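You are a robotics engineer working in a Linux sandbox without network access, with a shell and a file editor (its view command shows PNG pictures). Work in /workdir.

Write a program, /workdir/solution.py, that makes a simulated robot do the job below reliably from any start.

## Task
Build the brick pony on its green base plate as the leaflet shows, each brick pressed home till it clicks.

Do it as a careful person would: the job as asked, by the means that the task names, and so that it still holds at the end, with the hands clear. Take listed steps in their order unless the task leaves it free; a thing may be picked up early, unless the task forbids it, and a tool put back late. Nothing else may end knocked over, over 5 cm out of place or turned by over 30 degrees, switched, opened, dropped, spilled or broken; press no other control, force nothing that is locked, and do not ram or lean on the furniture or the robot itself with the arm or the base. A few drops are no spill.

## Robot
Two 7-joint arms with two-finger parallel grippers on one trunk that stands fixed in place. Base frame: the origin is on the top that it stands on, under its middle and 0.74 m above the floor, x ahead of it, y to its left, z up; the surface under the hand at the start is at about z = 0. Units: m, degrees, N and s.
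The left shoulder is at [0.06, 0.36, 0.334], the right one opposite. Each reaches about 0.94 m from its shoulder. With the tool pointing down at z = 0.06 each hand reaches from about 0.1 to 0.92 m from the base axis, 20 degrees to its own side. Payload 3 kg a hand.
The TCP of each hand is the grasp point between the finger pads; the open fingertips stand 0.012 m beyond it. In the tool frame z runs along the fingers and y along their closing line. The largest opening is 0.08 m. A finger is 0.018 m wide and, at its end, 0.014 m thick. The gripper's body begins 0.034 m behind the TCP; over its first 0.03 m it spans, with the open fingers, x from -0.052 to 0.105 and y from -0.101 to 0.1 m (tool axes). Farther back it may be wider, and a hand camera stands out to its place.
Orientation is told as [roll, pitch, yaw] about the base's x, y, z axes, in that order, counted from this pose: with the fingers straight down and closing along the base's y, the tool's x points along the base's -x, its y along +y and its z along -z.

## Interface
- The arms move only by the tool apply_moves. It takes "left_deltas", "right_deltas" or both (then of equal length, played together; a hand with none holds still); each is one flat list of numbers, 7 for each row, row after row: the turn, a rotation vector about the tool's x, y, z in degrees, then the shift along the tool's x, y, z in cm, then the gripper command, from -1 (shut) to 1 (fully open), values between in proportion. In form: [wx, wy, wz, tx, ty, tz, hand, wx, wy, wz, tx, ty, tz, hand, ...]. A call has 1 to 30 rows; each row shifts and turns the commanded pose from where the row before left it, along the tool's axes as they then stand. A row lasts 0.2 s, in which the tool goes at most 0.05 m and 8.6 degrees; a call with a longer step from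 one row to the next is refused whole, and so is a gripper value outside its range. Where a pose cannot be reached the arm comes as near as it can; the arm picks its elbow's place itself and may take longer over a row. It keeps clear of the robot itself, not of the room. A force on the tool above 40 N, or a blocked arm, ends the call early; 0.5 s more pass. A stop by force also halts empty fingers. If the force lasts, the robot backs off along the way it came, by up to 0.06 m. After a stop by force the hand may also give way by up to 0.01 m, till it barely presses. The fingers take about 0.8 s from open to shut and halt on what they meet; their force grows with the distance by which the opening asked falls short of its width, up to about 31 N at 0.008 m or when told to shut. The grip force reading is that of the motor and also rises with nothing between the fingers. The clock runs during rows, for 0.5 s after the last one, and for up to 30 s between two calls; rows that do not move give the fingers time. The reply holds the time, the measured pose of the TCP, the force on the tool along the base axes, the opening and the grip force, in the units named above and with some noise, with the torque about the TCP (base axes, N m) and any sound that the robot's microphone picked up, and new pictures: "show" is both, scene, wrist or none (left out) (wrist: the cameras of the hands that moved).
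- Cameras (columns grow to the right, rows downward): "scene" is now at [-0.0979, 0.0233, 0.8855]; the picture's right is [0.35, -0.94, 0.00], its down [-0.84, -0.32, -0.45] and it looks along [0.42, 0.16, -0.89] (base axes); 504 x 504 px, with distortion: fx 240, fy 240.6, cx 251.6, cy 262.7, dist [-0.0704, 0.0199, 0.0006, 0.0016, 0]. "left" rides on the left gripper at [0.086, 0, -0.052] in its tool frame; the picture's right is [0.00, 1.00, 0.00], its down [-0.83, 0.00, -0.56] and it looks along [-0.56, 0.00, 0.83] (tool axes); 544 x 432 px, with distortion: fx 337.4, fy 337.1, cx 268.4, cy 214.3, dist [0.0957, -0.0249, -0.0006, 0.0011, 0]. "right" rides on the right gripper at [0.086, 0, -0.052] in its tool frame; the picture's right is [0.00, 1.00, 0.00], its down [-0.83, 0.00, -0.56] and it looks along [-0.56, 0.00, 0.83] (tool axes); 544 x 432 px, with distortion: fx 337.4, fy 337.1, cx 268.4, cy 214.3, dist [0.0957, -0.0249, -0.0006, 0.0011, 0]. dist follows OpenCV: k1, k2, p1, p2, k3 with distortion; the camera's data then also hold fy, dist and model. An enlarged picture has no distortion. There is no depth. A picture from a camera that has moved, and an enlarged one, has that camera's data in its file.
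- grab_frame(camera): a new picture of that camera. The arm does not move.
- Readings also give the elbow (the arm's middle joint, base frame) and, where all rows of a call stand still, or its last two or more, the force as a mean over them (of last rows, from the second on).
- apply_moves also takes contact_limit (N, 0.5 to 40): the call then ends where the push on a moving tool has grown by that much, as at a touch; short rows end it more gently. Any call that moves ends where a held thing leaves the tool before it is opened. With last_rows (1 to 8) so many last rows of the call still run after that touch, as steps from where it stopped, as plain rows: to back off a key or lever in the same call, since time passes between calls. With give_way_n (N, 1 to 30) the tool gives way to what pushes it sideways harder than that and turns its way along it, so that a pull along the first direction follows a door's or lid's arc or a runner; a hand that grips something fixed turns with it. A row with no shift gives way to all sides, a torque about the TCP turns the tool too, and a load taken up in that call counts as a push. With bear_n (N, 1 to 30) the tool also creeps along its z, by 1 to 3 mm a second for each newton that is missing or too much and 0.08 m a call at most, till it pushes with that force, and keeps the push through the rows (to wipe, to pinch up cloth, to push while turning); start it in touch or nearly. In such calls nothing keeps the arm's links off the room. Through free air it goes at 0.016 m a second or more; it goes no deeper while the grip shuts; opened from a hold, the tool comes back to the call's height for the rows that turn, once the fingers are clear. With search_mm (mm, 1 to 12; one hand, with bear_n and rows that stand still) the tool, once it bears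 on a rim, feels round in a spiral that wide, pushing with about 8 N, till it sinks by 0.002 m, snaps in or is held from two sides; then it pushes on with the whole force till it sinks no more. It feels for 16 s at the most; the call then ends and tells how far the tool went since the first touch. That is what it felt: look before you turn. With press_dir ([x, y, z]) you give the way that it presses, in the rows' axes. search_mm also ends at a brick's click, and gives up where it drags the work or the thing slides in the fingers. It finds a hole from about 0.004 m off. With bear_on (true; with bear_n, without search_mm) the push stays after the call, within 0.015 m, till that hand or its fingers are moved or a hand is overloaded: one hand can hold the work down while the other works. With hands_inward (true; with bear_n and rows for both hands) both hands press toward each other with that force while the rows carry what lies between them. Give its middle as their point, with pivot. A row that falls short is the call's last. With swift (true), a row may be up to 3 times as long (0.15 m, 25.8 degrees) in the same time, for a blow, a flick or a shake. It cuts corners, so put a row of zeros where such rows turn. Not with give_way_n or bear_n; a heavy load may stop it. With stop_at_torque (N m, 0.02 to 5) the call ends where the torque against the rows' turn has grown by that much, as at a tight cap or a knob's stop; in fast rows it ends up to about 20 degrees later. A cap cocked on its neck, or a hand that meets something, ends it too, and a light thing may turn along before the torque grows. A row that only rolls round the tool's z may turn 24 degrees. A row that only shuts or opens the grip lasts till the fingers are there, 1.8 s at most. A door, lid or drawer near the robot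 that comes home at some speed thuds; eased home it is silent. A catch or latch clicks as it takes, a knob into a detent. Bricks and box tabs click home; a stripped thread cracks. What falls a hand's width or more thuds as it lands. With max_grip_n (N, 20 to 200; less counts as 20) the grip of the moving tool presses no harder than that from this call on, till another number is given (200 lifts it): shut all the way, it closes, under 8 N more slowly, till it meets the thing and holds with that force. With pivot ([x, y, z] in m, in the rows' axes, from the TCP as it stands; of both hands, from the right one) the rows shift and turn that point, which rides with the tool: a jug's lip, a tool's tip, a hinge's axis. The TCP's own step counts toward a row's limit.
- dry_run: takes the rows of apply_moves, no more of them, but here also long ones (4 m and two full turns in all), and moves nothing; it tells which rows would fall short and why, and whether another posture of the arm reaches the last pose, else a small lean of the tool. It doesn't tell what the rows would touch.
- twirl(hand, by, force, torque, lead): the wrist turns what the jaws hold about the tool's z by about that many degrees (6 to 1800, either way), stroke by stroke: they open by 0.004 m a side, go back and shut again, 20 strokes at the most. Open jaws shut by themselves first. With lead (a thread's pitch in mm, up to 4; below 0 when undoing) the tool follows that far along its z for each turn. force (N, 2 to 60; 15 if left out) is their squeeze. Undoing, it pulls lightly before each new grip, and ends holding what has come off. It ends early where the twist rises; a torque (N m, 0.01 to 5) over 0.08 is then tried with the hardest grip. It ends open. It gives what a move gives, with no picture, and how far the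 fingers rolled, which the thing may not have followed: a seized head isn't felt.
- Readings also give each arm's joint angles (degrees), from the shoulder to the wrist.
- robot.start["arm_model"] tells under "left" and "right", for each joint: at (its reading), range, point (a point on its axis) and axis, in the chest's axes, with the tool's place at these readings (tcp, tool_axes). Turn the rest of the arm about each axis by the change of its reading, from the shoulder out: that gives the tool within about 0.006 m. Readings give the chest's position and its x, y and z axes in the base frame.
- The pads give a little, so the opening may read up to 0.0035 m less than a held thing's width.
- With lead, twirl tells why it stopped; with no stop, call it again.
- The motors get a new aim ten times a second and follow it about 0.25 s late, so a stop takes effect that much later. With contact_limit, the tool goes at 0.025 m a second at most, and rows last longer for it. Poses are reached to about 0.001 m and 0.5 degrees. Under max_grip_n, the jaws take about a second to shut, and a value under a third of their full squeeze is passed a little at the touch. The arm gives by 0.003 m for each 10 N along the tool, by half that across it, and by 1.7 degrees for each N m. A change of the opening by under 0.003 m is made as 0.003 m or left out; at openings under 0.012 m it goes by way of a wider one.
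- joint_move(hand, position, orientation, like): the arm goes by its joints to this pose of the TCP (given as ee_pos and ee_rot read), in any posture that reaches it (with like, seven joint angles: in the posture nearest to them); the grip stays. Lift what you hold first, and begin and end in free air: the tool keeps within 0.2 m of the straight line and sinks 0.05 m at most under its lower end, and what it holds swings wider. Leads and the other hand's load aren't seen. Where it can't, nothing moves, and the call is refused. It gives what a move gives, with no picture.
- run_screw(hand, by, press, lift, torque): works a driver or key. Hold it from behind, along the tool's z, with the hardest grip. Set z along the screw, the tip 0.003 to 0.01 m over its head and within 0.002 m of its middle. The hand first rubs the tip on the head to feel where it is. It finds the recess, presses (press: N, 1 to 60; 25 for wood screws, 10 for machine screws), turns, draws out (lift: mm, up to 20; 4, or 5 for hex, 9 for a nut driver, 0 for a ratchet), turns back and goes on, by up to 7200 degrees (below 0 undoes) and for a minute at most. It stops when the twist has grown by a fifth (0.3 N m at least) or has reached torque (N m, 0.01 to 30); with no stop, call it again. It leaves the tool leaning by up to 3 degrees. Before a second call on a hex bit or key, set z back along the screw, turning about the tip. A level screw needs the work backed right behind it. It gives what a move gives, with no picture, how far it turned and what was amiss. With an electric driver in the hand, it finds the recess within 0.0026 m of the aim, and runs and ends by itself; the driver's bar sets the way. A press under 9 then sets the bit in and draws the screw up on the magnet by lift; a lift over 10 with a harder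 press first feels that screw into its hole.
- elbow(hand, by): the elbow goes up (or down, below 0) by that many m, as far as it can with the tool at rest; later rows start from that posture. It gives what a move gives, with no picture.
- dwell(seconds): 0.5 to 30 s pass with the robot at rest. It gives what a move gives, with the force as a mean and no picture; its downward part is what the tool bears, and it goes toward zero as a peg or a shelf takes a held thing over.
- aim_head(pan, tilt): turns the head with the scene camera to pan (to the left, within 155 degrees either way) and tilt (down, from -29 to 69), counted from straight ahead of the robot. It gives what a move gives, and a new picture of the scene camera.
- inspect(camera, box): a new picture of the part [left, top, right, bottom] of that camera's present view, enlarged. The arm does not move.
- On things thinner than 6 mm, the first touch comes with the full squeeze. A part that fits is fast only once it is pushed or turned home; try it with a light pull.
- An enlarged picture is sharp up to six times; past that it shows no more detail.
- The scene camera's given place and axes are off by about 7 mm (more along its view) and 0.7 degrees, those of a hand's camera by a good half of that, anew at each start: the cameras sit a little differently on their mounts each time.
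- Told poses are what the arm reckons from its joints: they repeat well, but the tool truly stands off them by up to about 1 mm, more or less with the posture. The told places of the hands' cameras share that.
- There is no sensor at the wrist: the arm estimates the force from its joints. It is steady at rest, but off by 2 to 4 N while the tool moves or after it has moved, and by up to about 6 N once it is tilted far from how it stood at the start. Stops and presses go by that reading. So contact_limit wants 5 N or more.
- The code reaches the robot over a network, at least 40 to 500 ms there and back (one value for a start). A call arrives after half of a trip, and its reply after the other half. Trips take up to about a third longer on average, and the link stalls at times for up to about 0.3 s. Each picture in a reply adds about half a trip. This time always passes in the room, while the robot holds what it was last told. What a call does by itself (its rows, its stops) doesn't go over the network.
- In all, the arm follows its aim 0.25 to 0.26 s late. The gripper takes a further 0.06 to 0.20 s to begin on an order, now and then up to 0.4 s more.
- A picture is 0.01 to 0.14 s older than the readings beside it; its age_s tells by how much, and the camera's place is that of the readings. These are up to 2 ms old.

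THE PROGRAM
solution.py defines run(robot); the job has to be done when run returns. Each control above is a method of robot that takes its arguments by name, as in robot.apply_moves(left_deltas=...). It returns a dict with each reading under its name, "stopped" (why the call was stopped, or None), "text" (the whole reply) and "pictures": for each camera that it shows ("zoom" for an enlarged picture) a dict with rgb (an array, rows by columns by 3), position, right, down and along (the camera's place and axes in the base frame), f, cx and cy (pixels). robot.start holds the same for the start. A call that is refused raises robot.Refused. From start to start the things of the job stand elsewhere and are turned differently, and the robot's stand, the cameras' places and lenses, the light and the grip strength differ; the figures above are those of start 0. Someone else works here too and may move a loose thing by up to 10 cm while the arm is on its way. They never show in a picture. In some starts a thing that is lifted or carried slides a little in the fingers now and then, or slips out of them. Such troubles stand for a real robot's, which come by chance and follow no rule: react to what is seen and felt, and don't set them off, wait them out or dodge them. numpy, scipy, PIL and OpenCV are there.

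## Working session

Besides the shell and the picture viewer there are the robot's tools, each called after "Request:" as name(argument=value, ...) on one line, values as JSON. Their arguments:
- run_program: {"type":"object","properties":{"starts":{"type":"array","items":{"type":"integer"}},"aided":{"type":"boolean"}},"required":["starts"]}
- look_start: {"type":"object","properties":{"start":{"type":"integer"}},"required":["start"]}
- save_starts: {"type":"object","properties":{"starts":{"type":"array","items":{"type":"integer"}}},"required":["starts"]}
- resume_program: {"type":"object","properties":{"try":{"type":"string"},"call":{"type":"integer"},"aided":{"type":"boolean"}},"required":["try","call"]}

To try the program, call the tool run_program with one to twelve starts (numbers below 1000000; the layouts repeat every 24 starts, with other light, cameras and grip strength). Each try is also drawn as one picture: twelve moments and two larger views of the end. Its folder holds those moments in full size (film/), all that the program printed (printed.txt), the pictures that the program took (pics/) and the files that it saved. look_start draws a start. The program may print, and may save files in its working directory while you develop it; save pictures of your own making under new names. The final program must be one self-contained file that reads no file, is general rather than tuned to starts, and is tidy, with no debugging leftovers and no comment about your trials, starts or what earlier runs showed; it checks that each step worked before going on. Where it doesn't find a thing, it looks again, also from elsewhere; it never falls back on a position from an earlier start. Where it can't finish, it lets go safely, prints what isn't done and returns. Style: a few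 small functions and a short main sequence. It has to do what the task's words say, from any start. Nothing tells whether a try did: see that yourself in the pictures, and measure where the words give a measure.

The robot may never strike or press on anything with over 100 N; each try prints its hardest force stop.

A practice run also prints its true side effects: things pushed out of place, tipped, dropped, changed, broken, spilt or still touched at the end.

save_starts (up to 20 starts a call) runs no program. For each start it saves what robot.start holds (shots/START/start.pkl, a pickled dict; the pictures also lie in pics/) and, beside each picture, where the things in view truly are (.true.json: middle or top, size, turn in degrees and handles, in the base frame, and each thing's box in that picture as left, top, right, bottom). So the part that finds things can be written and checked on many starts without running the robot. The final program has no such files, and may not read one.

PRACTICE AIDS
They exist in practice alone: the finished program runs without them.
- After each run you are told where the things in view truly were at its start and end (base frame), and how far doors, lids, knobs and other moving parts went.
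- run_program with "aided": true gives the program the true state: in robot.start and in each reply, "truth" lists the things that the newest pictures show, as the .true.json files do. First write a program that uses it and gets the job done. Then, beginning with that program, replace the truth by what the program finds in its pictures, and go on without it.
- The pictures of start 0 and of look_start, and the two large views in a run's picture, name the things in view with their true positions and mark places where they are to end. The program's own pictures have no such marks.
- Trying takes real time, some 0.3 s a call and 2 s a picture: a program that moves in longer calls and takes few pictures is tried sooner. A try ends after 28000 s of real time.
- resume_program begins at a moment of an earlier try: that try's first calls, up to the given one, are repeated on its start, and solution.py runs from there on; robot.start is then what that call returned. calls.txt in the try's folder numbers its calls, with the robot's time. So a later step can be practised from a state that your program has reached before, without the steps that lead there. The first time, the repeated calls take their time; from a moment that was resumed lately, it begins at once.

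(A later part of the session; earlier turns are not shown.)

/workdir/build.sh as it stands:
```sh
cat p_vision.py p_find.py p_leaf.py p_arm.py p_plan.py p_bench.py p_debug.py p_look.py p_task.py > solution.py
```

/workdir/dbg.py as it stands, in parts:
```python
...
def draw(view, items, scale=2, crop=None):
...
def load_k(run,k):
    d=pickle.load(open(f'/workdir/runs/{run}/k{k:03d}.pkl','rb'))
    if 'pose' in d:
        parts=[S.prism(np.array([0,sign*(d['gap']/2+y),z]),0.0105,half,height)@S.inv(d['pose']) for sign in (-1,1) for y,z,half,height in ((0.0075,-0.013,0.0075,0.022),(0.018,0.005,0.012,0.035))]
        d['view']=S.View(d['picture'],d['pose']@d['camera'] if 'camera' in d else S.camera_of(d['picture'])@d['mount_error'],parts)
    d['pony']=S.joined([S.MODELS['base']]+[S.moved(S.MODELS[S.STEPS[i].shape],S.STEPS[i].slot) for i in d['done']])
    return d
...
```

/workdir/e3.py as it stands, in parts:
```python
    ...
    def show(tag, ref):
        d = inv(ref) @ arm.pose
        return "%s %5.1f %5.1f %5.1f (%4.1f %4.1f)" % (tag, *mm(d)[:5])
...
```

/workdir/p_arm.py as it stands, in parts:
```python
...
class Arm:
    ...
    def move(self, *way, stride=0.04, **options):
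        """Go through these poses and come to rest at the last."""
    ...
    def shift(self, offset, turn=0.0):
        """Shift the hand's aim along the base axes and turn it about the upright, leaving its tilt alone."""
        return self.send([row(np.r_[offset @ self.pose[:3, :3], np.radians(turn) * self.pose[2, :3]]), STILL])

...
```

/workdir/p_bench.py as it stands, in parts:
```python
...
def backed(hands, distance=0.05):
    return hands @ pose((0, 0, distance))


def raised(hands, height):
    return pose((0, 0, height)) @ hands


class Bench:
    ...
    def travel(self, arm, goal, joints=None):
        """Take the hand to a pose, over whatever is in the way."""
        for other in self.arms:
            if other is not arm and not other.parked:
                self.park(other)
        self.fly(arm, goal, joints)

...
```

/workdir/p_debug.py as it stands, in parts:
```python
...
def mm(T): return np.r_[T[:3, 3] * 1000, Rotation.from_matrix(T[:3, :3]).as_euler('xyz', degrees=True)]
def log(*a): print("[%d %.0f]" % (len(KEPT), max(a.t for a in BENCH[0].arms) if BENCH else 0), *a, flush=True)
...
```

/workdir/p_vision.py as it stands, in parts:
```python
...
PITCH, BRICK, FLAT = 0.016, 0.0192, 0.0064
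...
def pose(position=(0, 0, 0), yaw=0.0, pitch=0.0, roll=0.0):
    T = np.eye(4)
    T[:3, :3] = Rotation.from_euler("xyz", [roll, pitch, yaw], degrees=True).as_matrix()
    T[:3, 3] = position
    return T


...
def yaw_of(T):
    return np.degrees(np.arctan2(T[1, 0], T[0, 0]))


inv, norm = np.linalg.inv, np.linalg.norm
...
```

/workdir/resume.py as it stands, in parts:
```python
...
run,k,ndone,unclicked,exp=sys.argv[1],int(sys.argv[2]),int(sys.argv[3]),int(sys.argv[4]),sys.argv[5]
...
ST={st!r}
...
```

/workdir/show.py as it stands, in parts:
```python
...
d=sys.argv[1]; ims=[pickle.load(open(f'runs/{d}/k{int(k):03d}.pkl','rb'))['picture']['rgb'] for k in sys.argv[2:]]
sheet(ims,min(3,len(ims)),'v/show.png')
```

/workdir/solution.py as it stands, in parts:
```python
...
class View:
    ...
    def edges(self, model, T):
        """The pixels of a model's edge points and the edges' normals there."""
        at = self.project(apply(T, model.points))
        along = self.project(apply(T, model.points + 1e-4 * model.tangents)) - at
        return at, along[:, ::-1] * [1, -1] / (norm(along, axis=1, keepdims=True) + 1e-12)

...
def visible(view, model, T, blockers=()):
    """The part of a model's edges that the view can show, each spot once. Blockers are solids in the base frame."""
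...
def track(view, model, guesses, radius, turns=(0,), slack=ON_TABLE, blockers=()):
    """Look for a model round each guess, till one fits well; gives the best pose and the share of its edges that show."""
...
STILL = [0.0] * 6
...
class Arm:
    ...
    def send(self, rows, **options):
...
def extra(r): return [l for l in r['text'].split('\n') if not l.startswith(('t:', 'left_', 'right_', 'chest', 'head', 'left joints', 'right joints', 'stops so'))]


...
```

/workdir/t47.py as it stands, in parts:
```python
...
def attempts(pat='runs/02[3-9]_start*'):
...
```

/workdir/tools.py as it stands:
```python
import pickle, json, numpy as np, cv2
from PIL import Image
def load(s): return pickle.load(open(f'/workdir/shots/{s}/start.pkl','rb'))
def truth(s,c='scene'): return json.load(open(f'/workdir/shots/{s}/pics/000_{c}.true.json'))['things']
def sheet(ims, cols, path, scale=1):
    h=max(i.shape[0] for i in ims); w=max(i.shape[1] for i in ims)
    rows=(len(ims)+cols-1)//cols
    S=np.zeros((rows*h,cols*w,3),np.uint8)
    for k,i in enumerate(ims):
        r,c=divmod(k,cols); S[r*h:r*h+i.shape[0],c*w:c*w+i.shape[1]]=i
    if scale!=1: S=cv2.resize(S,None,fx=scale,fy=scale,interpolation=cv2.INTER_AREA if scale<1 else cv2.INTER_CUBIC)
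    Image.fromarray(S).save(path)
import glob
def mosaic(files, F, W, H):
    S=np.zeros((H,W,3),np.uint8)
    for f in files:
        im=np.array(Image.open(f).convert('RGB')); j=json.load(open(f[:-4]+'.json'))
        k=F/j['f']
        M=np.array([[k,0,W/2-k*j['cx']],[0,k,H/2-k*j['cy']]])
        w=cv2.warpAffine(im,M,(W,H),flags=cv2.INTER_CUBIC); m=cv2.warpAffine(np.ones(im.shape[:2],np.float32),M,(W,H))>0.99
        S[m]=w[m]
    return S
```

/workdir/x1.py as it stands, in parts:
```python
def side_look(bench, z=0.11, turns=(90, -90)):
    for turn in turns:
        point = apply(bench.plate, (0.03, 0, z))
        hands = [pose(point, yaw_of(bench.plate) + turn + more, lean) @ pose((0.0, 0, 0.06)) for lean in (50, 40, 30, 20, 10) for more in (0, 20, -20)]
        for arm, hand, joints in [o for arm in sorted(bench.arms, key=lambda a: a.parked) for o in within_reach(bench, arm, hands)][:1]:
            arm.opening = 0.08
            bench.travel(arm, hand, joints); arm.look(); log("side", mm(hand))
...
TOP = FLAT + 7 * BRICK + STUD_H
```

Request:
resume_program(try="026_start45", call=750)

```text
start 45: the program ran to its end; ended at 1380 s after 61 calls; force stops 1, the hardest at 43 N; side effects: none; picture: runs/027_start45/film.png
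truly, at the start (base frame, m): green base plate middle [0.179, -0.039, 0.005], turned 9.0 degrees; orange round brick middle [0.415, 0.33, 0.012], turned -74.0 degrees; red round brick middle [0.444, -0.03, 0.012], turned -128.0 degrees; brown two-by-two brick middle [0.307, 0.476, 0.012], turned -138.0 degrees; brown two-by-two brick middle [0.473, 0.415, 0.012], turned 105.0 degrees; white two-by-two brick middle [0.338, -0.17, 0.012], turned -171.0 degrees; white two-by-two brick middle [0.247, -0.295, 0.012], turned -60.0 degrees; white two-by-six brick middle [0.136, 0.131, 0.012], turned -162.0 degrees; white two-by-three brick middle [0.182, 0.227, 0.012], turned -174.0 degrees; blue two-by-two brick middle [0.162, -0.282, 0.012], turned -75.0 degrees; white two-by-two brick middle [0.496, 0.304, 0.012], turned -71.0 degrees; pink two-by-two sloped brick middle [0.219, 0.062, 0.012], turned 90.0 degrees; yellow two-by-two building tile middle [0.299, -0.235, 0.003], turned 111.0 degrees; white two-by-three brick middle [0.239, 0.307, 0.012], turned 8.0 degrees; pink two-by-two sloped brick middle [0.203, 0.365, 0.012], turned -2.0 degrees; white one-by-two brick middle [0.415, 0.059, 0.012], turned 48.0 degrees
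truly, at the end (base frame, m): green base plate middle [0.258, -0.03, 0.005], turned 11.0 degrees; orange round brick middle [0.327, -0.048, 0.018], turned -169.0 degrees; red round brick middle [0.189, -0.011, 0.018], turned -169.0 degrees; brown two-by-two brick middle [0.289, -0.023, 0.018], turned -169.0 degrees; brown two-by-two brick middle [0.226, -0.036, 0.018], turned 101.0 degrees; white two-by-two brick middle [0.226, -0.036, 0.037], turned -169.0 degrees; white two-by-two brick middle [0.29, -0.023, 0.076], turned 11.0 degrees; white two-by-six brick middle [0.258, -0.029, 0.057], turned -169.0 degrees; white two-by-three brick middle [0.219, -0.037, 0.076], turned 11.0 degrees; blue two-by-two brick middle [0.258, -0.029, 0.076], turned 101.0 degrees; white two-by-two brick middle [0.289, -0.023, 0.037], turned -169.0 degrees; pink two-by-two sloped brick middle [0.195, -0.042, 0.095], turned -169.0 degrees; yellow two-by-two building tile middle [0.258, -0.029, 0.087], turned 101.0 degrees; white two-by-two brick middle [0.29, -0.023, 0.095], turned -79.0 degrees; white two-by-three brick middle [0.299, -0.021, 0.114], turned 11.0 degrees; pink two-by-two sloped brick middle [0.276, -0.026, 0.134], turned -169.0 degrees
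[0 1294] elbow 0.020 [29.  32.6 44.7] [46.2 26.3 25.5] [ 80.41  24.18 -10.78] [ 0.08  0.51 -0.07] 1.3
[1 1294] side [281.45  22.9  148.57   0.    50.   101.11]
[2 1303] side [294.26 -42.33 166.38   0.    20.   -78.89]
[2 1310] poke 5.9 25
[2 1314]    [0.14 0.44 1.5 ] [-0.2 -1.1  2.9]
[2 1315]    [0.16 0.54 1.4 ] [-1.  -1.9  5.6]
[2 1316]    [0.16 0.54 1.4 ] [-1.5 -2.7  8.4]
[2 1317]    [0.26 0.52 1.4 ] [-2.3 -0.6 10.6]
[2 1318]    [0.26 0.52 1.4 ] [-2.9 -1.3 13.1]
[2 1319]    [0.26 0.52 1.3 ] [-3.4 -2.2 16.1]
[2 1320]    [0.26 0.52 1.3 ] [-4.1 -3.2 18.8]
[2 1321]    [0.27 0.62 1.3 ] [-4.8 -4.  21.5]
[2 1322]    [0.27 0.62 1.2 ] [-5.3 -4.9 24.3]
[2 1323]    [0.39 0.7  1.2 ] [-5.9 -5.8 27.2]
[3 1332] side [281.45  22.9  148.57   0.    50.   101.11]
[4 1341] side [294.26 -42.33 166.38   0.    20.   -78.89]
[4 1348] poke 7 25
[4 1352]    [0.11 0.66 1.1 ] [-0.3  0.2  2.7]
[4 1353]    [0.13 0.76 1.1 ] [-0.7 -0.5  4.4]
[4 1354]    [0.13 0.76 1.  ] [-1.5 -1.6  7.3]
[4 1355]    [0.25 0.84 1.  ] [-2.  -2.2 10. ]
[4 1356]    [0.36 0.92 1.  ] [-2.5 -3.1 12.6]
[4 1357]    [0.85 1.33 0.8 ] [-2.6 -3.2 14.6]
[4 1358]    [1.07 1.39 0.7 ] [-3.6 -2.4 16.8]
[4 1359]    [1.26 1.35 0.7 ] [-3.5 -3.1 19.5]
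[4 1360]    [1.26 1.35 0.7 ] [-2.5 -4.4 21.7]
[4 1361]    [1.28 1.45 0.7 ] [-2.9 -5.3 24.3]
[4 1362]    [1.5  1.51 0.7 ] [-3.2 -6.  26.9]
[5 1371] side [281.45  22.9  148.57   0.    50.   101.11]
[6 1380] side [294.26 -42.33 166.38   0.    20.   -78.89]
```

```bash
cd /workdir && export OMP_NUM_THREADS=1 && cat > t49.py <<'E'
from dbg import *
import sys
run=sys.argv[1]; ims=[]
for k in map(int,sys.argv[2:]):
    d=load_k(run,k); v=d['view']
    T,s=S.track(v,d['pony'],[d['plate']],0.005,(-1,0,1),S.NEARLY_FLAT)
    at=v.edges(S.visible(v,d['pony'],T),T)[0]
    lo=np.maximum(at.min(0).astype(int)-15,0); hi=at.max(0).astype(int)+15
    sc=3 if (hi-lo).max()<290 else 2
    ims+=[draw(v,[],sc,(*lo,*hi)),draw(v,[(at,)],sc,(*lo,*hi))]
sheet(ims,2,'v/show.png')
E
cp solution.py v/exp.py; sh build.sh; python t49.py 027_start45 1 5
```

```text
(no output)
```

View /workdir/v/show.png

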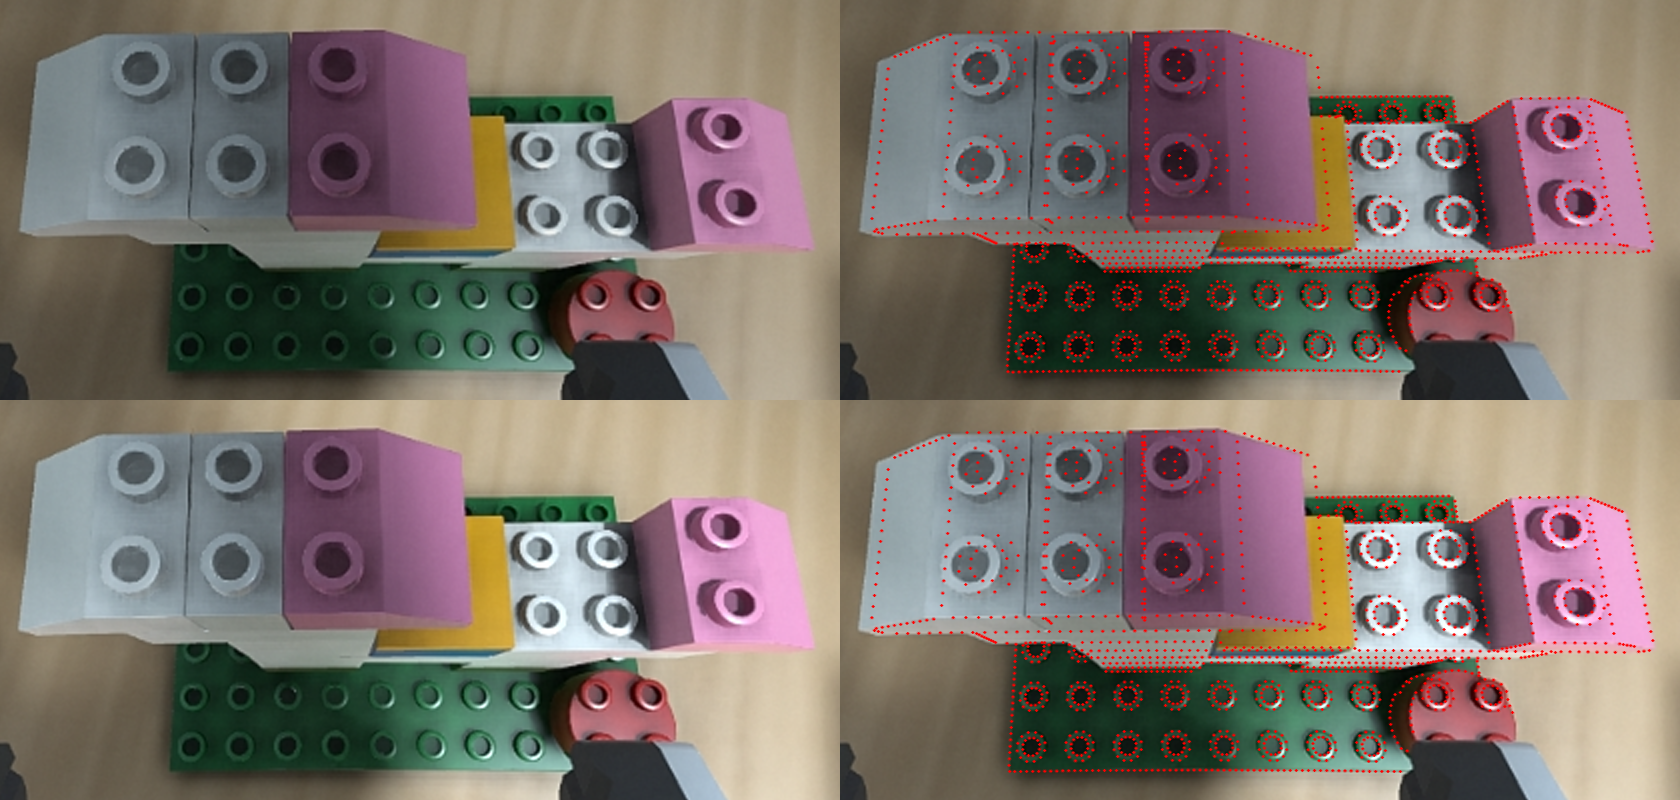

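```bash
cd /workdir && cp x1.py x2.py; cat >> x2.py <<'E'
def experiment(bench):
    arm = bench.arms[1]
    hand = min((bench.plate @ pose(((6.3 - 4.5) * PITCH, 0, TOP + 0.016), yaw) for yaw in (0, 180)), key=lambda T: abs(yaw_of(inv(T) @ arm.pose)))
    arm.opening = 0
    bench.travel(arm, backed(hand, 0.03)); arm.move(hand); rest = arm.force.copy()
    def go(x, z):
        arm.shift(np.array([x, 0, z]) / 1000); log("  ", x, z, mm(inv(hand) @ arm.pose)[:3] + [0, 0, 4], arm.force - rest, bench.unclicked())
    while arm.force[2] - rest[2] < 12: go(0, -1)
    for i in range(5):
        if bench.unclicked() > 0: go(-1, 0)
        if bench.unclicked() > 0: go(0, -1)
    arm.shift(np.array([0, 0, 0.015])); arm.move(raised(hand, 0.03))
    side_look(bench, turns=(90,))
E
python resume.py 026_start45 133 17 1 x2.py && python -c "import solution"
```

```text
(no output)
```

Request:
resume_program(try="026_start45", call=750)

```text
start 45: the program ran to its end; ended at 1311 s after 20 calls; force stops 0; side effects: none; picture: runs/028_start45/film.png
truly, at the start (base frame, m): green base plate middle [0.179, -0.039, 0.005], turned 9.0 degrees; orange round brick middle [0.415, 0.33, 0.012], turned -74.0 degrees; red round brick middle [0.444, -0.03, 0.012], turned -128.0 degrees; brown two-by-two brick middle [0.307, 0.476, 0.012], turned -138.0 degrees; brown two-by-two brick middle [0.473, 0.415, 0.012], turned 105.0 degrees; white two-by-two brick middle [0.338, -0.17, 0.012], turned -171.0 degrees; white two-by-two brick middle [0.247, -0.295, 0.012], turned -60.0 degrees; white two-by-six brick middle [0.136, 0.131, 0.012], turned -162.0 degrees; white two-by-three brick middle [0.182, 0.227, 0.012], turned -174.0 degrees; blue two-by-two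 brick middle [0.162, -0.282, 0.012], turned -75.0 degrees; white two-by-two brick middle [0.496, 0.304, 0.012], turned -71.0 degrees; pink two-by-two sloped brick middle [0.219, 0.062, 0.012], turned 90.0 degrees; yellow two-by-two building tile middle [0.299, -0.235, 0.003], turned 111.0 degrees; white two-by-three brick middle [0.239, 0.307, 0.012], turned 8.0 degrees; pink two-by-two sloped brick middle [0.203, 0.365, 0.012], turned -2.0 degrees; white one-by-two brick middle [0.415, 0.059, 0.012], turned 48.0 degrees
truly, at the end (base frame, m): green base plate middle [0.258, -0.029, 0.005], turned 11.0 degrees; orange round brick middle [0.327, -0.048, 0.018], turned -169.0 degrees; red round brick middle [0.189, -0.01, 0.018], turned -169.0 degrees; brown two-by-two brick middle [0.289, -0.022, 0.018], turned -169.0 degrees; brown two-by-two brick middle [0.227, -0.035, 0.018], turned 101.0 degrees; white two-by-two brick middle [0.227, -0.035, 0.037], turned -169.0 degrees; white two-by-two brick middle [0.29, -0.022, 0.076], turned 11.0 degrees; white two-by-six brick middle [0.258, -0.029, 0.057], turned -169.0 degrees; white two-by-three brick middle [0.219, -0.037, 0.076], turned 11.0 degrees; blue two-by-two brick middle [0.258, -0.029, 0.076], turned 101.0 degrees; white two-by-two brick middle [0.289, -0.022, 0.037], turned -169.0 degrees; pink two-by-two sloped brick middle [0.195, -0.041, 0.095], turned -169.0 degrees; yellow two-by-two building tile middle [0.258, -0.029, 0.086], turned 102.0 degrees; white two-by-two brick middle [0.29, -0.022, 0.095], turned -79.0 degrees; white two-by-three brick middle [0.298, -0.021, 0.114], turned 12.0 degrees; pink two-by-two sloped brick middle [0.275, -0.025, 0.134], turned -169.0 degrees
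[0 1291]    0 -1 [-0.22  0.07  3.4 ] [-0.1  0.8 -0.2] 1
[0 1292]    0 -1 [-0.3   0.19  2.3 ] [-0.4  0.4  0.2] 1
[0 1293]    0 -1 [-0.08  0.25  1.5 ] [-1.4  0.9  0.3] 1
[0 1294]    0 -1 [-0.08  0.25  1.4 ] [-2.2 -0.1  3.5] 1
[0 1295]    0 -1 [0.03 0.33 1.4 ] [-2.9 -1.1  6.6] 1
[0 1296]    0 -1 [0.17 0.51 1.4 ] [-3.5 -1.8  9.7] 1
[0 1298]    0 -1 [0.27 0.49 1.4 ] [-3.9 -2.4 12.8] 1
[0 1298]    -1 0 [-0.54  0.54  1.  ] [-2.4 -0.2 11.3] 1
[0 1300] told ['heard: click']
[0 1300]    0 -1 [-0.93  0.62  0.9 ] [-3.1 -1.  14.5] 0
[0 1311] elbow 0.019 [29.7 32.1 43.7] [47.7 26.3 23.9] [ 80.41  24.18 -10.78] [ 0.05 -0.04  0.21] 1.4
[1 1311] side [281.45  22.9  148.57   0.    50.   101.11]
```

```bash
cd /workdir; cp x1.py x2.py; cat >> x2.py <<'E'
def experiment(bench):
    arm = bench.arms[1]
    def go(*d):
        arm.shift(np.array(d) / 1000); print(d, (arm.pose - hand)[:3, 3] * 1000, arm.force - rest)
    for spot in ((0.36, -0.15, 0.014),):
        hand = pose(spot, 10)
        arm.opening = 0
        bench.travel(arm, backed(hand, 0.03)); arm.move(hand); rest = arm.force.copy()
        while arm.force[2] - rest[2] < 18: go(0, 0, -1)
        for d in [(-1, 0, 0)] * 2 + [(0, -1, 0)] * 2 + [(1, 0, 0)] * 2 + [(0, 1, 0)] * 2: go(*d)
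        for _ in range(3): go(0, 0, 1)
        arm.shift(np.array([0, 0, 0.015])); arm.move(hand)
        for options in (dict(bear_n=18), dict(bear_n=18, give_way_n=1)):
            r = arm.send([STILL] * 15, **options); print(options, (arm.pose - hand)[:3, 3] * 1000, arm.force - rest, extra(r))
            arm.shift(np.array([0, 0, 0.015])); arm.move(hand)
        arm.move(raised(hand, 0.03))
E
python resume.py 026_start45 133 17 1 x2.py && python - <<'E'
import solution as S
print([(c,h,round(T[0][3],2),round(T[1][3],2)) for c,h,T,s in S.ST['loose']], S.mm(S.np.array(S.ST['leaflet'])))
E
```

```text
[('pink', 'plate', 0.33, -0.44), ('white', 'peg', 0.4, 0.19), ('white', 'peg', 0.32, 0.18)] [525.   -45.     0.     0.     0.    -2.25]
```

Request:
resume_program(try="026_start45", call=750)

```text
start 45: the program ran to its end; ended at 1329 s after 33 calls; force stops 1, the hardest at 40 N; side effects: none; picture: runs/029_start45/film.png
truly, at the start (base frame, m): green base plate middle [0.179, -0.039, 0.005], turned 9.0 degrees; orange round brick middle [0.415, 0.33, 0.012], turned -74.0 degrees; red round brick middle [0.444, -0.03, 0.012], turned -128.0 degrees; brown two-by-two brick middle [0.307, 0.476, 0.012], turned -138.0 degrees; brown two-by-two brick middle [0.473, 0.415, 0.012], turned 105.0 degrees; white two-by-two brick middle [0.338, -0.17, 0.012], turned -171.0 degrees; white two-by-two brick middle [0.247, -0.295, 0.012], turned -60.0 degrees; white two-by-six brick middle [0.136, 0.131, 0.012], turned -162.0 degrees; white two-by-three brick middle [0.182, 0.227, 0.012], turned -174.0 degrees; blue two-by-two brick middle [0.162, -0.282, 0.012], turned -75.0 degrees; white two-by-two brick middle [0.496, 0.304, 0.012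], turned -71.0 degrees; pink two-by-two sloped brick middle [0.219, 0.062, 0.012], turned 90.0 degrees; yellow two-by-two building tile middle [0.299, -0.235, 0.003], turned 111.0 degrees; white two-by-three brick middle [0.239, 0.307, 0.012], turned 8.0 degrees; pink two-by-two sloped brick middle [0.203, 0.365, 0.012], turned -2.0 degrees; white one-by-two brick middle [0.415, 0.059, 0.012], turned 48.0 degrees
truly, at the end (base frame, m): green base plate middle [0.258, -0.029, 0.005], turned 11.0 degrees; orange round brick middle [0.327, -0.048, 0.018], turned -169.0 degrees; red round brick middle [0.189, -0.01, 0.018], turned -169.0 degrees; white two-by-three brick middle [0.219, -0.037, 0.076], turned 11.0 degrees; pink two-by-two sloped brick middle [0.195, -0.042, 0.095], turned -169.0 degrees; yellow two-by-two building tile middle [0.258, -0.029, 0.086], turned 102.0 degrees; pink two-by-two sloped brick middle [0.276, -0.026, 0.134], turned -169.0 degrees; white one-by-two brick middle [0.299, -0.021, 0.133], turned 101.0 degrees; white two-by-two sloped brick middle [0.322, -0.016, 0.133], turned 12.0 degrees; pink two-by-two building plate middle [0.333, -0.443, 0.005], turned 34.0 degrees; leaflet middle [0.621, -0.05, 0.133], turned -92.0 degrees; green toy bow middle [0.238, 0.674, 0.008], turned -75.0 degrees; pink toy scrunchie middle [0.248, 0.784, 0.008], turned -90.0 degrees; white hair bead middle [0.338, 0.689, 0.008], turned -90.0 degrees
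[0 1285] fly right [ 360. -150.   44.    0.   -0.   10.] trials 11 lack 0.0060 True h 0.31 [ 0.01 -0.03 -0.05 -0.04  0.03  0.03  0.15  0.05 -0.01]
(0, 0, -1) [ 0.7  0.  -1.1] [0.7 0.  0.1]
(0, 0, -1) [ 0.7  0.  -1.5] [ 0.  -0.6  1.2]
(0, 0, -1) [ 0.7  0.  -1.5] [-0.1 -0.7  2.6]
(0, 0, -1) [ 0.7  0.  -1.6] [-0.6 -1.3  5.9]
(0, 0, -1) [ 0.7  0.  -1.6] [-1.1 -1.8  9.2]
(0, 0, -1) [ 0.7  0.  -1.6] [-1.9 -2.2 12.5]
(0, 0, -1) [ 0.7  0.  -1.6] [-2.4 -2.5 15.8]
(0, 0, -1) [ 0.7  0.  -1.6] [-3.  -3.  18.9]
(-1, 0, 0) [ 0.7  0.  -1.6] [-0.8 -3.5 21.6]
(-1, 0, 0) [ 0.7  0.  -1.6] [ 2.  -3.6 20.8]
(0, -1, 0) [ 0.7  0.  -1.6] [ 2.1 -3.6 20.9]
(0, -1, 0) [ 0.7  0.  -1.5] [ 2.  -0.6 20.3]
(1, 0, 0) [ 0.7  0.  -1.6] [-0.8  2.5 20.5]
(1, 0, 0) [ 0.7  0.  -1.6] [-3.5  2.7 21.2]
(0, 1, 0) [ 0.7  0.  -1.6] [-3.5 -0.4 21.7]
(0, 1, 0) [ 0.7  0.  -1.6] [-3.6 -3.3 22.2]
(0, 0, 1) [ 0.7  0.  -1.6] [-2.8 -3.  18.9]
(0, 0, 1) [ 0.7  0.  -1.6] [-2.5 -2.4 15.8]
(0, 0, 1) [ 0.7  0.  -1.6] [-1.8 -2.2 12.4]
[0 1320] told ['stopped in row 2 (right hand): the force on the tool passed its limit at 40 N (the readings are from after the stop); the commanded pose is now the measured one']
{'bear_n': 18} [-0.1 -0.1 -1.5] [-2.   -1.41  8.21] ['stopped in row 2 (right hand): the force on the tool passed its limit at 40 N (the readings are from after the stop); the commanded pose is now the measured one']
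{'bear_n': 18, 'give_way_n': 1} [ 0.6 -0.1 -1.2] [-0.5   0.58 16.51] []
```

```bash
cd /workdir && cat runs/029_start45/printed.txt | cut -c1-330
```

```text
[0 1285] fly right [ 360. -150.   44.    0.   -0.   10.] trials 11 lack 0.0060 True h 0.31 [ 0.01 -0.03 -0.05 -0.04  0.03  0.03  0.15  0.05 -0.01]
(0, 0, -1) [ 0.7  0.  -1.1] [0.7 0.  0.1]
(0, 0, -1) [ 0.7  0.  -1.5] [ 0.  -0.6  1.2]
(0, 0, -1) [ 0.7  0.  -1.5] [-0.1 -0.7  2.6]
(0, 0, -1) [ 0.7  0.  -1.6] [-0.6 -1.3  5.9]
(0, 0, -1) [ 0.7  0.  -1.6] [-1.1 -1.8  9.2]
(0, 0, -1) [ 0.7  0.  -1.6] [-1.9 -2.2 12.5]
(0, 0, -1) [ 0.7  0.  -1.6] [-2.4 -2.5 15.8]
(0, 0, -1) [ 0.7  0.  -1.6] [-3.  -3.  18.9]
(-1, 0, 0) [ 0.7  0.  -1.6] [-0.8 -3.5 21.6]
(-1, 0, 0) [ 0.7  0.  -1.6] [ 2.  -3.6 20.8]
(0, -1, 0) [ 0.7  0.  -1.6] [ 2.1 -3.6 20.9]
(0, -1, 0) [ 0.7  0.  -1.5] [ 2.  -0.6 20.3]
(1, 0, 0) [ 0.7  0.  -1.6] [-0.8  2.5 20.5]
(1, 0, 0) [ 0.7  0.  -1.6] [-3.5  2.7 21.2]
(0, 1, 0) [ 0.7  0.  -1.6] [-3.5 -0.4 21.7]
(0, 1, 0) [ 0.7  0.  -1.6] [-3.6 -3.3 22.2]
(0, 0, 1) [ 0.7  0.  -1.6] [-2.8 -3.  18.9]
(0, 0, 1) [ 0.7  0.  -1.6] [-2.5 -2.4 15.8]
(0, 0, 1) [ 0.7  0.  -1.6] [-1.8 -2.2 12.4]
[0 1320] told ['stopped in row 2 (right hand): the force on the tool passed its limit at 40 N (the readings are from after the stop); the commanded pose is now the measured one']
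{'bear_n': 18} [-0.1 -0.1 -1.5] [-2.   -1.41  8.21] ['stopped in row 2 (right hand): the force on the tool passed its limit at 40 N (the readings are from after the stop); the commanded pose is now the measured one']
{'bear_n': 18, 'give_way_n': 1} [ 0.6 -0.1 -1.2] [-0.5   0.58 16.51] []
```

```bash
cd /workdir; cat >> x1.py <<'E'
def lean_on(bench, column, top, force, y=0):
    arm = bench.arms[1]
    hand = min((bench.plate @ pose(((column - 4.5) * PITCH, y, top + 0.016), yaw) for yaw in (0, 180)), key=lambda T: abs(yaw_of(inv(T) @ arm.pose)))
    arm.opening = 0
    bench.travel(arm, backed(hand, 0.03)); arm.move(hand); rest = arm.force.copy()
    while arm.force[2] - rest[2] < 3.5: arm.shift(np.array([0, 0, -0.001]))
    log("lean", column, force, mm(inv(hand) @ arm.pose)[:3] + [0, 0, 4], arm.force - rest, rest)
    for f in force:
        if bench.unclicked() > 0:
            arm.send([STILL] * 12, bear_n=f, give_way_n=1)
            log("  ", f, mm(inv(hand) @ arm.pose) + [0, 0, 4, 0, 0, 0], arm.force - rest, bench.unclicked())
    arm.shift(np.array([0, 0, 0.015])); arm.move(raised(hand, 0.03))
E
cp x1.py x2.py; cat >> x2.py <<'E'
def experiment(bench):
    lean_on(bench, 6.3, TOP, (14, 20, 26))
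E
python resume.py 026_start45 133 17 1 x2.py
```

```text
(no output)
```

Request:
resume_program(try="026_start45", call=750)

```text
start 45: the program ran to its end; ended at 1300 s after 12 calls; force stops 0; side effects: none; picture: runs/030_start45/film.png
truly, at the start (base frame, m): green base plate middle [0.179, -0.039, 0.005], turned 9.0 degrees; orange round brick middle [0.415, 0.33, 0.012], turned -74.0 degrees; red round brick middle [0.444, -0.03, 0.012], turned -128.0 degrees; brown two-by-two brick middle [0.307, 0.476, 0.012], turned -138.0 degrees; brown two-by-two brick middle [0.473, 0.415, 0.012], turned 105.0 degrees; white two-by-two brick middle [0.338, -0.17, 0.012], turned -171.0 degrees; white two-by-two brick middle [0.247, -0.295, 0.012], turned -60.0 degrees; white two-by-six brick middle [0.136, 0.131, 0.012], turned -162.0 degrees; white two-by-three brick middle [0.182, 0.227, 0.012], turned -174.0 degrees; blue two-by-two brick middle [0.162, -0.282, 0.012], turned -75.0 degrees; white two-by-two brick middle [0.496, 0.304, 0.012], turned -71.0 degrees; pink two-by-two sloped brick middle [0.219, 0.062, 0.012], turned 90.0 degrees; yellow two-by-two building tile middle [0.299, -0.235, 0.003], turned 111.0 degrees; white two-by-three brick middle [0.239, 0.307, 0.012], turned 8.0 degrees; pink two-by-two sloped brick middle [0.203, 0.365, 0.012], turned -2.0 degrees; white one-by-two brick middle [0.415, 0.059, 0.012], turned 48.0 degrees
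truly, at the end (base frame, m): green base plate middle [0.258, -0.029, 0.005], turned 11.0 degrees; orange round brick middle [0.327, -0.048, 0.018], turned -169.0 degrees; red round brick middle [0.189, -0.01, 0.018], turned -169.0 degrees; white two-by-three brick middle [0.219, -0.037, 0.076], turned 11.0 degrees; blue two-by-two brick middle [0.258, -0.029, 0.076], turned 101.0 degrees; pink two-by-two sloped brick middle [0.195, -0.042, 0.095], turned -169.0 degrees; yellow two-by-two building tile middle [0.258, -0.029, 0.086], turned 101.0 degrees; white two-by-two brick middle [0.29, -0.023, 0.095], turned -79.0 degrees; pink two-by-two sloped brick middle [0.274, -0.026, 0.134], turned -169.0 degrees; white one-by-two brick middle [0.298, -0.021, 0.133], turned 101.0 degrees; white two-by-two sloped brick middle [0.321, -0.017, 0.133], turned 12.0 degrees; pink two-by-two building plate middle [0.333, -0.443, 0.005], turned 34.0 degrees; white round brick middle [0.32, 0.179, 0.012], turned 21.0 degrees; white round brick middle [0.401, 0.192, 0.012], turned -55.0 degrees; leaflet middle [0.621, -0.05, 0.133], turned -92.0 degrees; green toy bow middle [0.238, 0.674, 0.008], turned -75.0 degrees
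[0 1295] lean 6.3 (14, 20, 26) [0.03 0.33 1.4 ] [-3.3 -0.6  6. ] [-0.2 -1.2  1.9]
[0 1298] told ['heard: click']
[0 1298]    14 [-0.93  0.11  0.6  -0.1   1.3  -0.31] [-2.8   0.71 11.29] 0
```

```bash
cd /workdir && cp x1.py x2.py; cat >> x2.py <<'E'
def experiment(bench):
    side_look(bench)
    for column, forces in ((7.15, (8, 12, 16)), (5.9, (8, 12, 16)), (6.5, (16, 22, 28))):
        if bench.unclicked() > 0: lean_on(bench, column, TOP, forces)
    side_look(bench)
E
python resume.py 026_start41 111 16 1 x2.py
```

```text
(no output)
```

Request:
resume_program(try="026_start41", call=681)

```text
start 41: the program ran to its end; ended at 1360 s after 59 calls; force stops 2, the hardest at 40 N; side effects: none; picture: runs/031_start41/film.png
truly, at the start (base frame, m): green base plate middle [0.285, -0.188, 0.005], turned 83.0 degrees; orange round brick middle [0.29, 0.198, 0.012], turned 151.0 degrees; red round brick middle [0.33, 0.004, 0.012], turned -155.0 degrees; brown two-by-two brick middle [0.223, 0.07, 0.012], turned 36.0 degrees; brown two-by-two brick middle [0.367, 0.17, 0.012], turned -104.0 degrees; white two-by-two brick middle [0.364, -0.416, 0.012], turned 4.0 degrees; white two-by-two brick middle [0.168, -0.297, 0.012], turned -15.0 degrees; white two-by-three brick middle [0.303, 0.066, 0.012], turned -99.0 degrees; white two-by-two brick middle [0.161, -0.066, 0.012], turned -103.0 degrees; pink two-by-two sloped brick middle [0.436, 0.298, 0.012], turned 32.0 degrees; yellow two-by-two building tile middle [0.465, -0.112, 0.003], turned 129.0 degrees; white two-by-two brick middle [0.318, 0.387, 0.012], turned 164.0 degrees; white two-by-three brick middle [0.419, -0.031, 0.012], turned -96.0 degrees; pink two-by-two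 sloped brick middle [0.153, 0.118, 0.012], turned -163.0 degrees; white one-by-two brick middle [0.14, -0.195, 0.012], turned 119.0 degrees; white two-by-two sloped brick middle [0.334, -0.355, 0.012], turned 158.0 degrees
truly, at the end (base frame, m): green base plate middle [0.386, -0.123, 0.005], turned 83.0 degrees; orange round brick middle [0.425, -0.063, 0.018], turned 83.0 degrees; red round brick middle [0.346, -0.182, 0.018], turned 173.0 degrees; brown two-by-two brick middle [0.382, -0.154, 0.018], turned -7.0 degrees; brown two-by-two brick middle [0.389, -0.091, 0.018], turned -97.0 degrees; white two-by-two brick middle [0.389, -0.091, 0.095], turned -97.0 degrees; white two-by-two brick middle [0.389, -0.091, 0.076], turned 83.0 degrees; white two-by-six brick middle [0.386, -0.123, 0.057], turned -97.0 degrees; white two-by-three brick middle [0.381, -0.162, 0.076], turned -97.0 degrees; blue two-by-two brick middle [0.386, -0.123, 0.076], turned -7.0 degrees; white two-by-two brick middle [0.382, -0.154, 0.037], turned 173.0 degrees; pink two-by-two sloped brick middle [0.378, -0.186, 0.095], turned -97.0 degrees; yellow two-by-two building tile middle [0.386, -0.123, 0.086], turned 83.0 degrees; white two-by-two brick middle [0.389, -0.091, 0.037], turned 83.0 degrees; white two-by-three brick middle [0.39, -0.083, 0.114], turned -97.0 degrees; pink two-by-two sloped brick middle [0.387, -0.107, 0.133], turned -97.0 degrees
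[0 1236] fly right [345.81 -85.92 148.57   0.    50.   172.93] trials 99 lack 0.0102 True h 0.19 [-0.09  0.03  0.07  0.01  0.06 -0.05 -0.02  0.09 -0.02]
[0 1251] posture right [ 31.2  -4.1  23.7 159.5 -95.2  41.3 -31.9] [151.65  47.39 -92.77 163.98 -54.91  -0.23 -51.98]
[1 1251] side [345.81 -85.92 148.57   0.    50.   172.93]
[2 1262] side [437.03 -97.23 148.57  -0.    50.    -7.07]
[2 1276] lean 7.15 (8, 12, 16) [-0.1  -0.27 -0.3 ] [-0.1 -1.3  4.8] [ 0.5 -1.4  1.1]
[2 1279]    8 [-0.09 -0.37 -0.3   0.   -0.1  -0.23] [ 0.86 -0.95  6.49] 1
[2 1282]    12 [ 0.72 -0.37 -0.3   0.1   0.1   0.17] [ 0.23  0.37 10.88] 1
[2 1285]    16 [ 0.81 -0.26 -0.4  -0.    0.4  -0.13] [ 0.45  0.14 14.45] 1
[2 1298] lean 5.9 (8, 12, 16) [ 0.01  0.09 -0.3 ] [-2.1 -1.2  6.8] [ 0.6 -2.1  0.2]
[2 1302]    8 [-0.72  0.3  -0.4   0.2   0.    0.37] [-1.17 -0.64  7.47] 1
[2 1304]    12 [-0.61  0.21 -0.3   0.1  -0.1   0.37] [-0.32  0.1  11.35] 1
[2 1308]    16 [-0.63  0.31 -0.3   0.   -0.2   0.37] [-0.15 -0.49 15.36] 1
[2 1321] lean 6.5 (16, 22, 28) [ 0.68  0.15 -0.3 ] [-1.4 -1.6  4.9] [ 0.5 -1.1  1.1]
[2 1324]    16 [ 0.93 -0.22 -0.4   0.1   0.1   0.27] [-0.24 -1.19 14.22] 1
[2 1327]    22 [ 0.91 -0.12 -0.4   0.    0.    0.27] [ 0.15 -0.15 20.39] 1
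[2 1330]    28 [ 0.91 -0.12 -0.4   0.2   0.    0.27] [ 0.29 -0.09 26.19] 1
[2 1332] fly right [345.81 -85.92 148.57   0.    50.   172.93] trials 99 lack 0.0545 True h 0.35 [-0.01  0.   -0.   -0.01  0.    0.   -0.01 -0.01  0.  ]
[2 1348] posture right [  7.4  -5.5  47.4 159.4 -94.   39.1 -32.3] [151.65  47.39 -92.77 163.98 -54.91  -0.23 -51.98]
[3 1348] side [345.81 -85.92 148.57   0.    50.   172.93]
[4 1359] side [437.03 -97.23 148.57  -0.    50.    -7.07]
```

```bash
cd /workdir && export OMP_NUM_THREADS=1 && sh build.sh; python t49.py 031_start41 1 2
```

```text
(no output)
```

View /workdir/v/show.png

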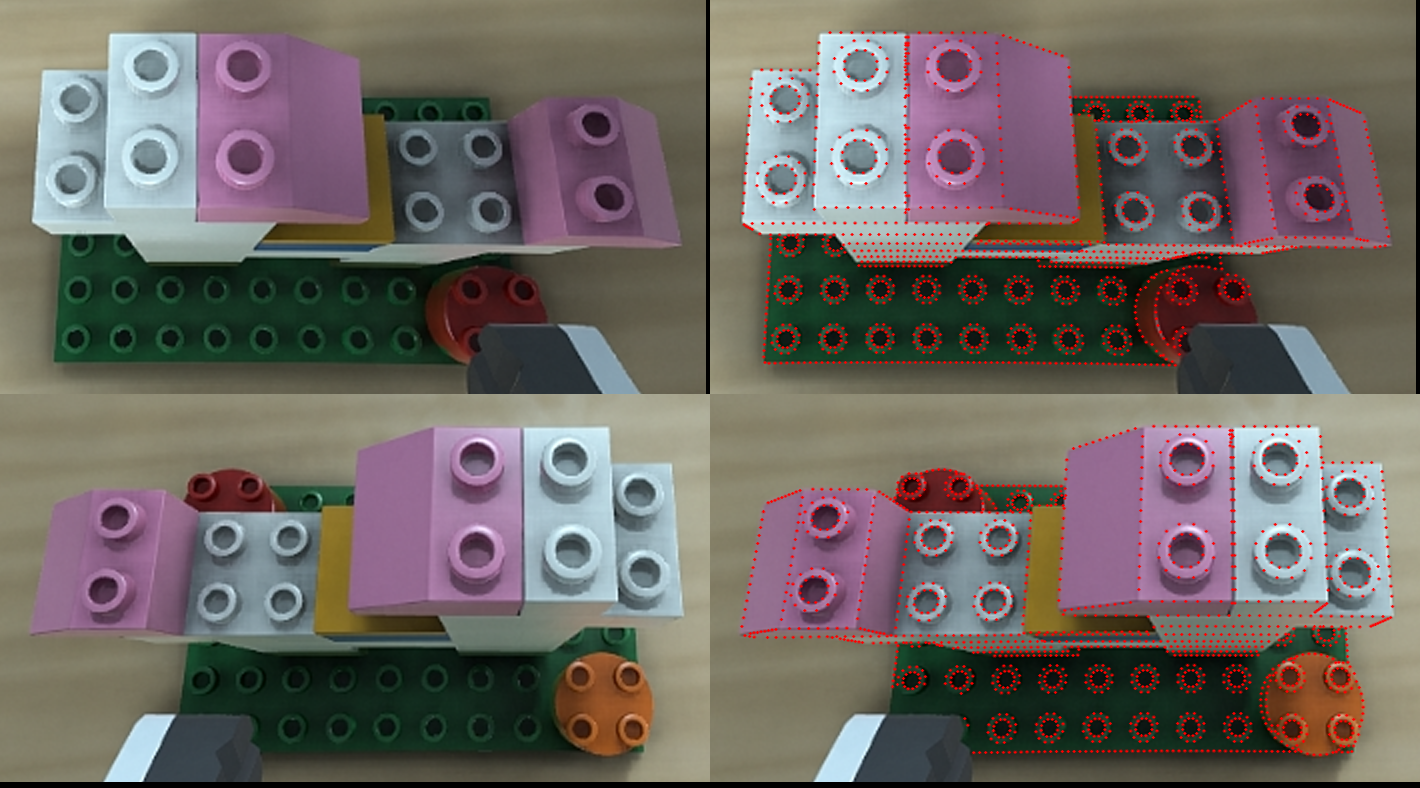

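```bash
cd /workdir; cat > t50.py <<'E'
from t47 import *
A=attempts('runs/02[3-6]_start*')
keys={(x['run'],x['step']) for x in A if (x['click'] is None and x['push'][-1][2]<3.5) or (x['click'] is not None and (x['click']>=len(x['push']) or abs(x['push'][x['click']][2])>0.9 or x['push'][x['click']][8]<3))}
for x in A:
    if (x['run'],x['step']) in keys: print(x['run'][2:],x['step'],'k',x['k'],'n',x['n'],'hs',x['hs'],'c',x['click'],x['push'][0][:2],' '.join('%.1f/%.0f'%(p[2],p[8]) for p in x['push']))
E
python t50.py
```

```text
3_start27 16 k 105 n 0 hs 0.85 c 3 [-0.49  0.23] 3.5/4 3.4/5 2.1/5 1.0/5
3_start28 11 k 83 n 0 hs 0.85 c None [-0.66 -0.04] 3.4/3 3.4/6 3.4/10 3.4/12 3.3/14 3.2/16 3.3/18
3_start28 11 k 84 n 1 hs 0.85 c 10 [-0.14 -0.1 ] 2.2/-1 0.8/-1 0.7/4 0.4/7 0.2/9 -1.7/9 -2.1/12 -2.3/18 -2.3/20 -2.2/22 -2.2/22
3_start28 19 k 124 n 0 hs 0.58 c None [-0.32  0.51] 2.9/2 2.9/5 2.9/8
3_start28 19 k 125 n 1 hs 0.58 c None [0.58 0.04] 2.9/2 2.9/5 2.9/8
3_start28 19 k 126 n 2 hs 0.58 c None [ 0.23 -0.23] 2.8/4 2.8/5 2.8/7 2.8/9
3_start28 19 k 127 n 3 hs 0.58 c None [ 0.1  -0.28] 2.8/-1 2.8/3 2.8/6 2.8/8 2.8/10
3_start28 19 k 128 n 4 hs 0.58 c None [0.8  0.06] 2.8/1 2.7/3 2.7/6 2.7/8 2.7/11
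3_start28 19 k 129 n 5 hs 0.58 c None [1.02 0.52] 2.7/1 2.7/3 2.7/5 2.7/8 2.7/10
3_start28 19 k 130 n 6 hs 0.58 c None [-0.9   0.23] 2.5/3 2.5/6 2.5/6 2.4/9 2.4/11
3_start28 19 k 137 n 0 hs 0.65 c 3 [-0.48 -0.26] 3.3/2 2.4/3 1.6/2 0.3/4
3_start29 11 k 98 n 0 hs 0.83 c None [ 0.21 -0.13] 3.4/10 3.4/10 3.4/17 3.5/17 3.4/21
3_start29 11 k 99 n 1 hs 0.83 c 4 [-0.14 -0.58] 3.2/2 2.8/9 1.3/10 0.0/14 -0.1/19
3_start29 19 k 144 n 0 hs 0.65 c 3 [ 0.07 -0.46] 2.8/2 2.8/2 1.4/3 -0.1/2
3_start32 14 k 99 n 0 hs 0.86 c None [-0.29 -0.77] 4.6/3 4.6/6 4.6/8 4.5/10 4.6/12
3_start32 14 k 100 n 1 hs 0.86 c None [-0.58 -0.34] 3.5/2 3.5/6 3.5/8 3.5/10 3.5/13
3_start32 14 k 101 n 2 hs 0.86 c 3 [-0.05 -0.54] 3.0/3 2.3/5 1.6/6 -0.7/6
4_start37 5 k 134 n 0 hs 0.71 c None [ 0.06 -0.37] 3.4/6 3.1/8 2.9/13 2.9/16 2.6/18
4_start37 5 k 135 n 1 hs 0.71 c None [-0.07 -0.61] 3.8/6 3.8/10 3.6/17 3.6/20 3.5/22 3.4/25 3.4/28
5_start44 6 k 110 n 0 hs 0.77 c 5 [0.67 0.14] 3.3/2 3.2/9 3.0/13 2.9/17 1.1/16 -0.2/0
6_start34 11 k 74 n 0 hs 0.9 c 4 [0.92 0.02] 2.1/-0 1.8/4 1.5/9 0.4/9 -1.2/14
6_start35 15 k 89 n 0 hs 0.82 c 2 [0.35 0.64] 2.5/2 1.9/4 0.3/2
6_start35 17 k 97 n 0 hs 0.83 c 1 [-0.86  0.09] 3.3/4 2.8/7 1.3/9 0.1/9
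6_start36 10 k 72 n 0 hs 0.86 c None [-0.24 -0.12] 3.7/3 3.7/6 3.7/9 3.5/11
6_start36 10 k 73 n 1 hs 0.86 c 6 [ 0.14 -0.42] 4.0/5 3.9/7 3.9/10 0.9/4 0.2/7 0.1/12 -0.2/16
6_start39 3 k 31 n 0 hs 0.78 c 2 [0.35 0.19] 5.9/8 4.2/9 3.2/13 3.1/16 3.0/17 2.7/16 2.2/27
6_start39 3 k 32 n 1 hs 0.78 c 4 [0.99 0.13] 2.8/3 2.8/8 2.7/12 2.7/17 2.5/20 2.3/24 2.2/26 2.0/30
6_start41 3 k 31 n 0 hs 0.8 c None [-0.21 -0.13] 4.4/-0
6_start41 3 k 32 n 1 hs 0.8 c None [0.6  0.06] 3.6/4 3.5/10 3.5/14 3.5/16 3.4/19
6_start41 3 k 33 n 2 hs 0.8 c 5 [ 0.51 -0.18] 4.4/6 4.4/12 4.2/14 4.2/15 3.0/8 -0.0/1
6_start42 11 k 71 n 0 hs 0.94 c None [-0.21 -0.32] 3.6/4 3.5/8 3.5/15 3.5/17 3.5/19
6_start42 11 k 72 n 1 hs 0.94 c 4 [ 0.62 -0.52] 3.2/4 2.8/8 2.8/11 1.4/10 -0.1/12
6_start45 11 k 101 n 0 hs 0.87 c None [ 0.08 -0.51] 3.5/2 3.4/7 3.2/12 3.2/15 3.2/19
6_start45 11 k 102 n 1 hs 0.87 c None [ 0.27 -0.95] 4.0/5 4.0/9 4.2/14 4.2/17 4.2/20
6_start45 11 k 103 n 2 hs 0.87 c 3 [0.07 0.  ] 3.2/4 3.1/9 1.7/11 -0.0/11
6_start45 17 k 139 n 0 hs 0.81 c None [0.81 0.84] 5.1/5 5.1/10 4.9/12 4.6/15 3.9/15 3.7/18
6_start45 17 k 140 n 1 hs 0.81 c 9 [ 0.15 -0.12] 2.6/1 1.3/5 1.3/9 0.2/12 -1.1/14 -1.2/15 -1.2/21 -1.2/20 -1.3/23
6_start48 7 k 98 n 0 hs 0.77 c 3 [0.23 0.19] 3.0/2 2.7/8 0.7/9 -0.1/1
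```

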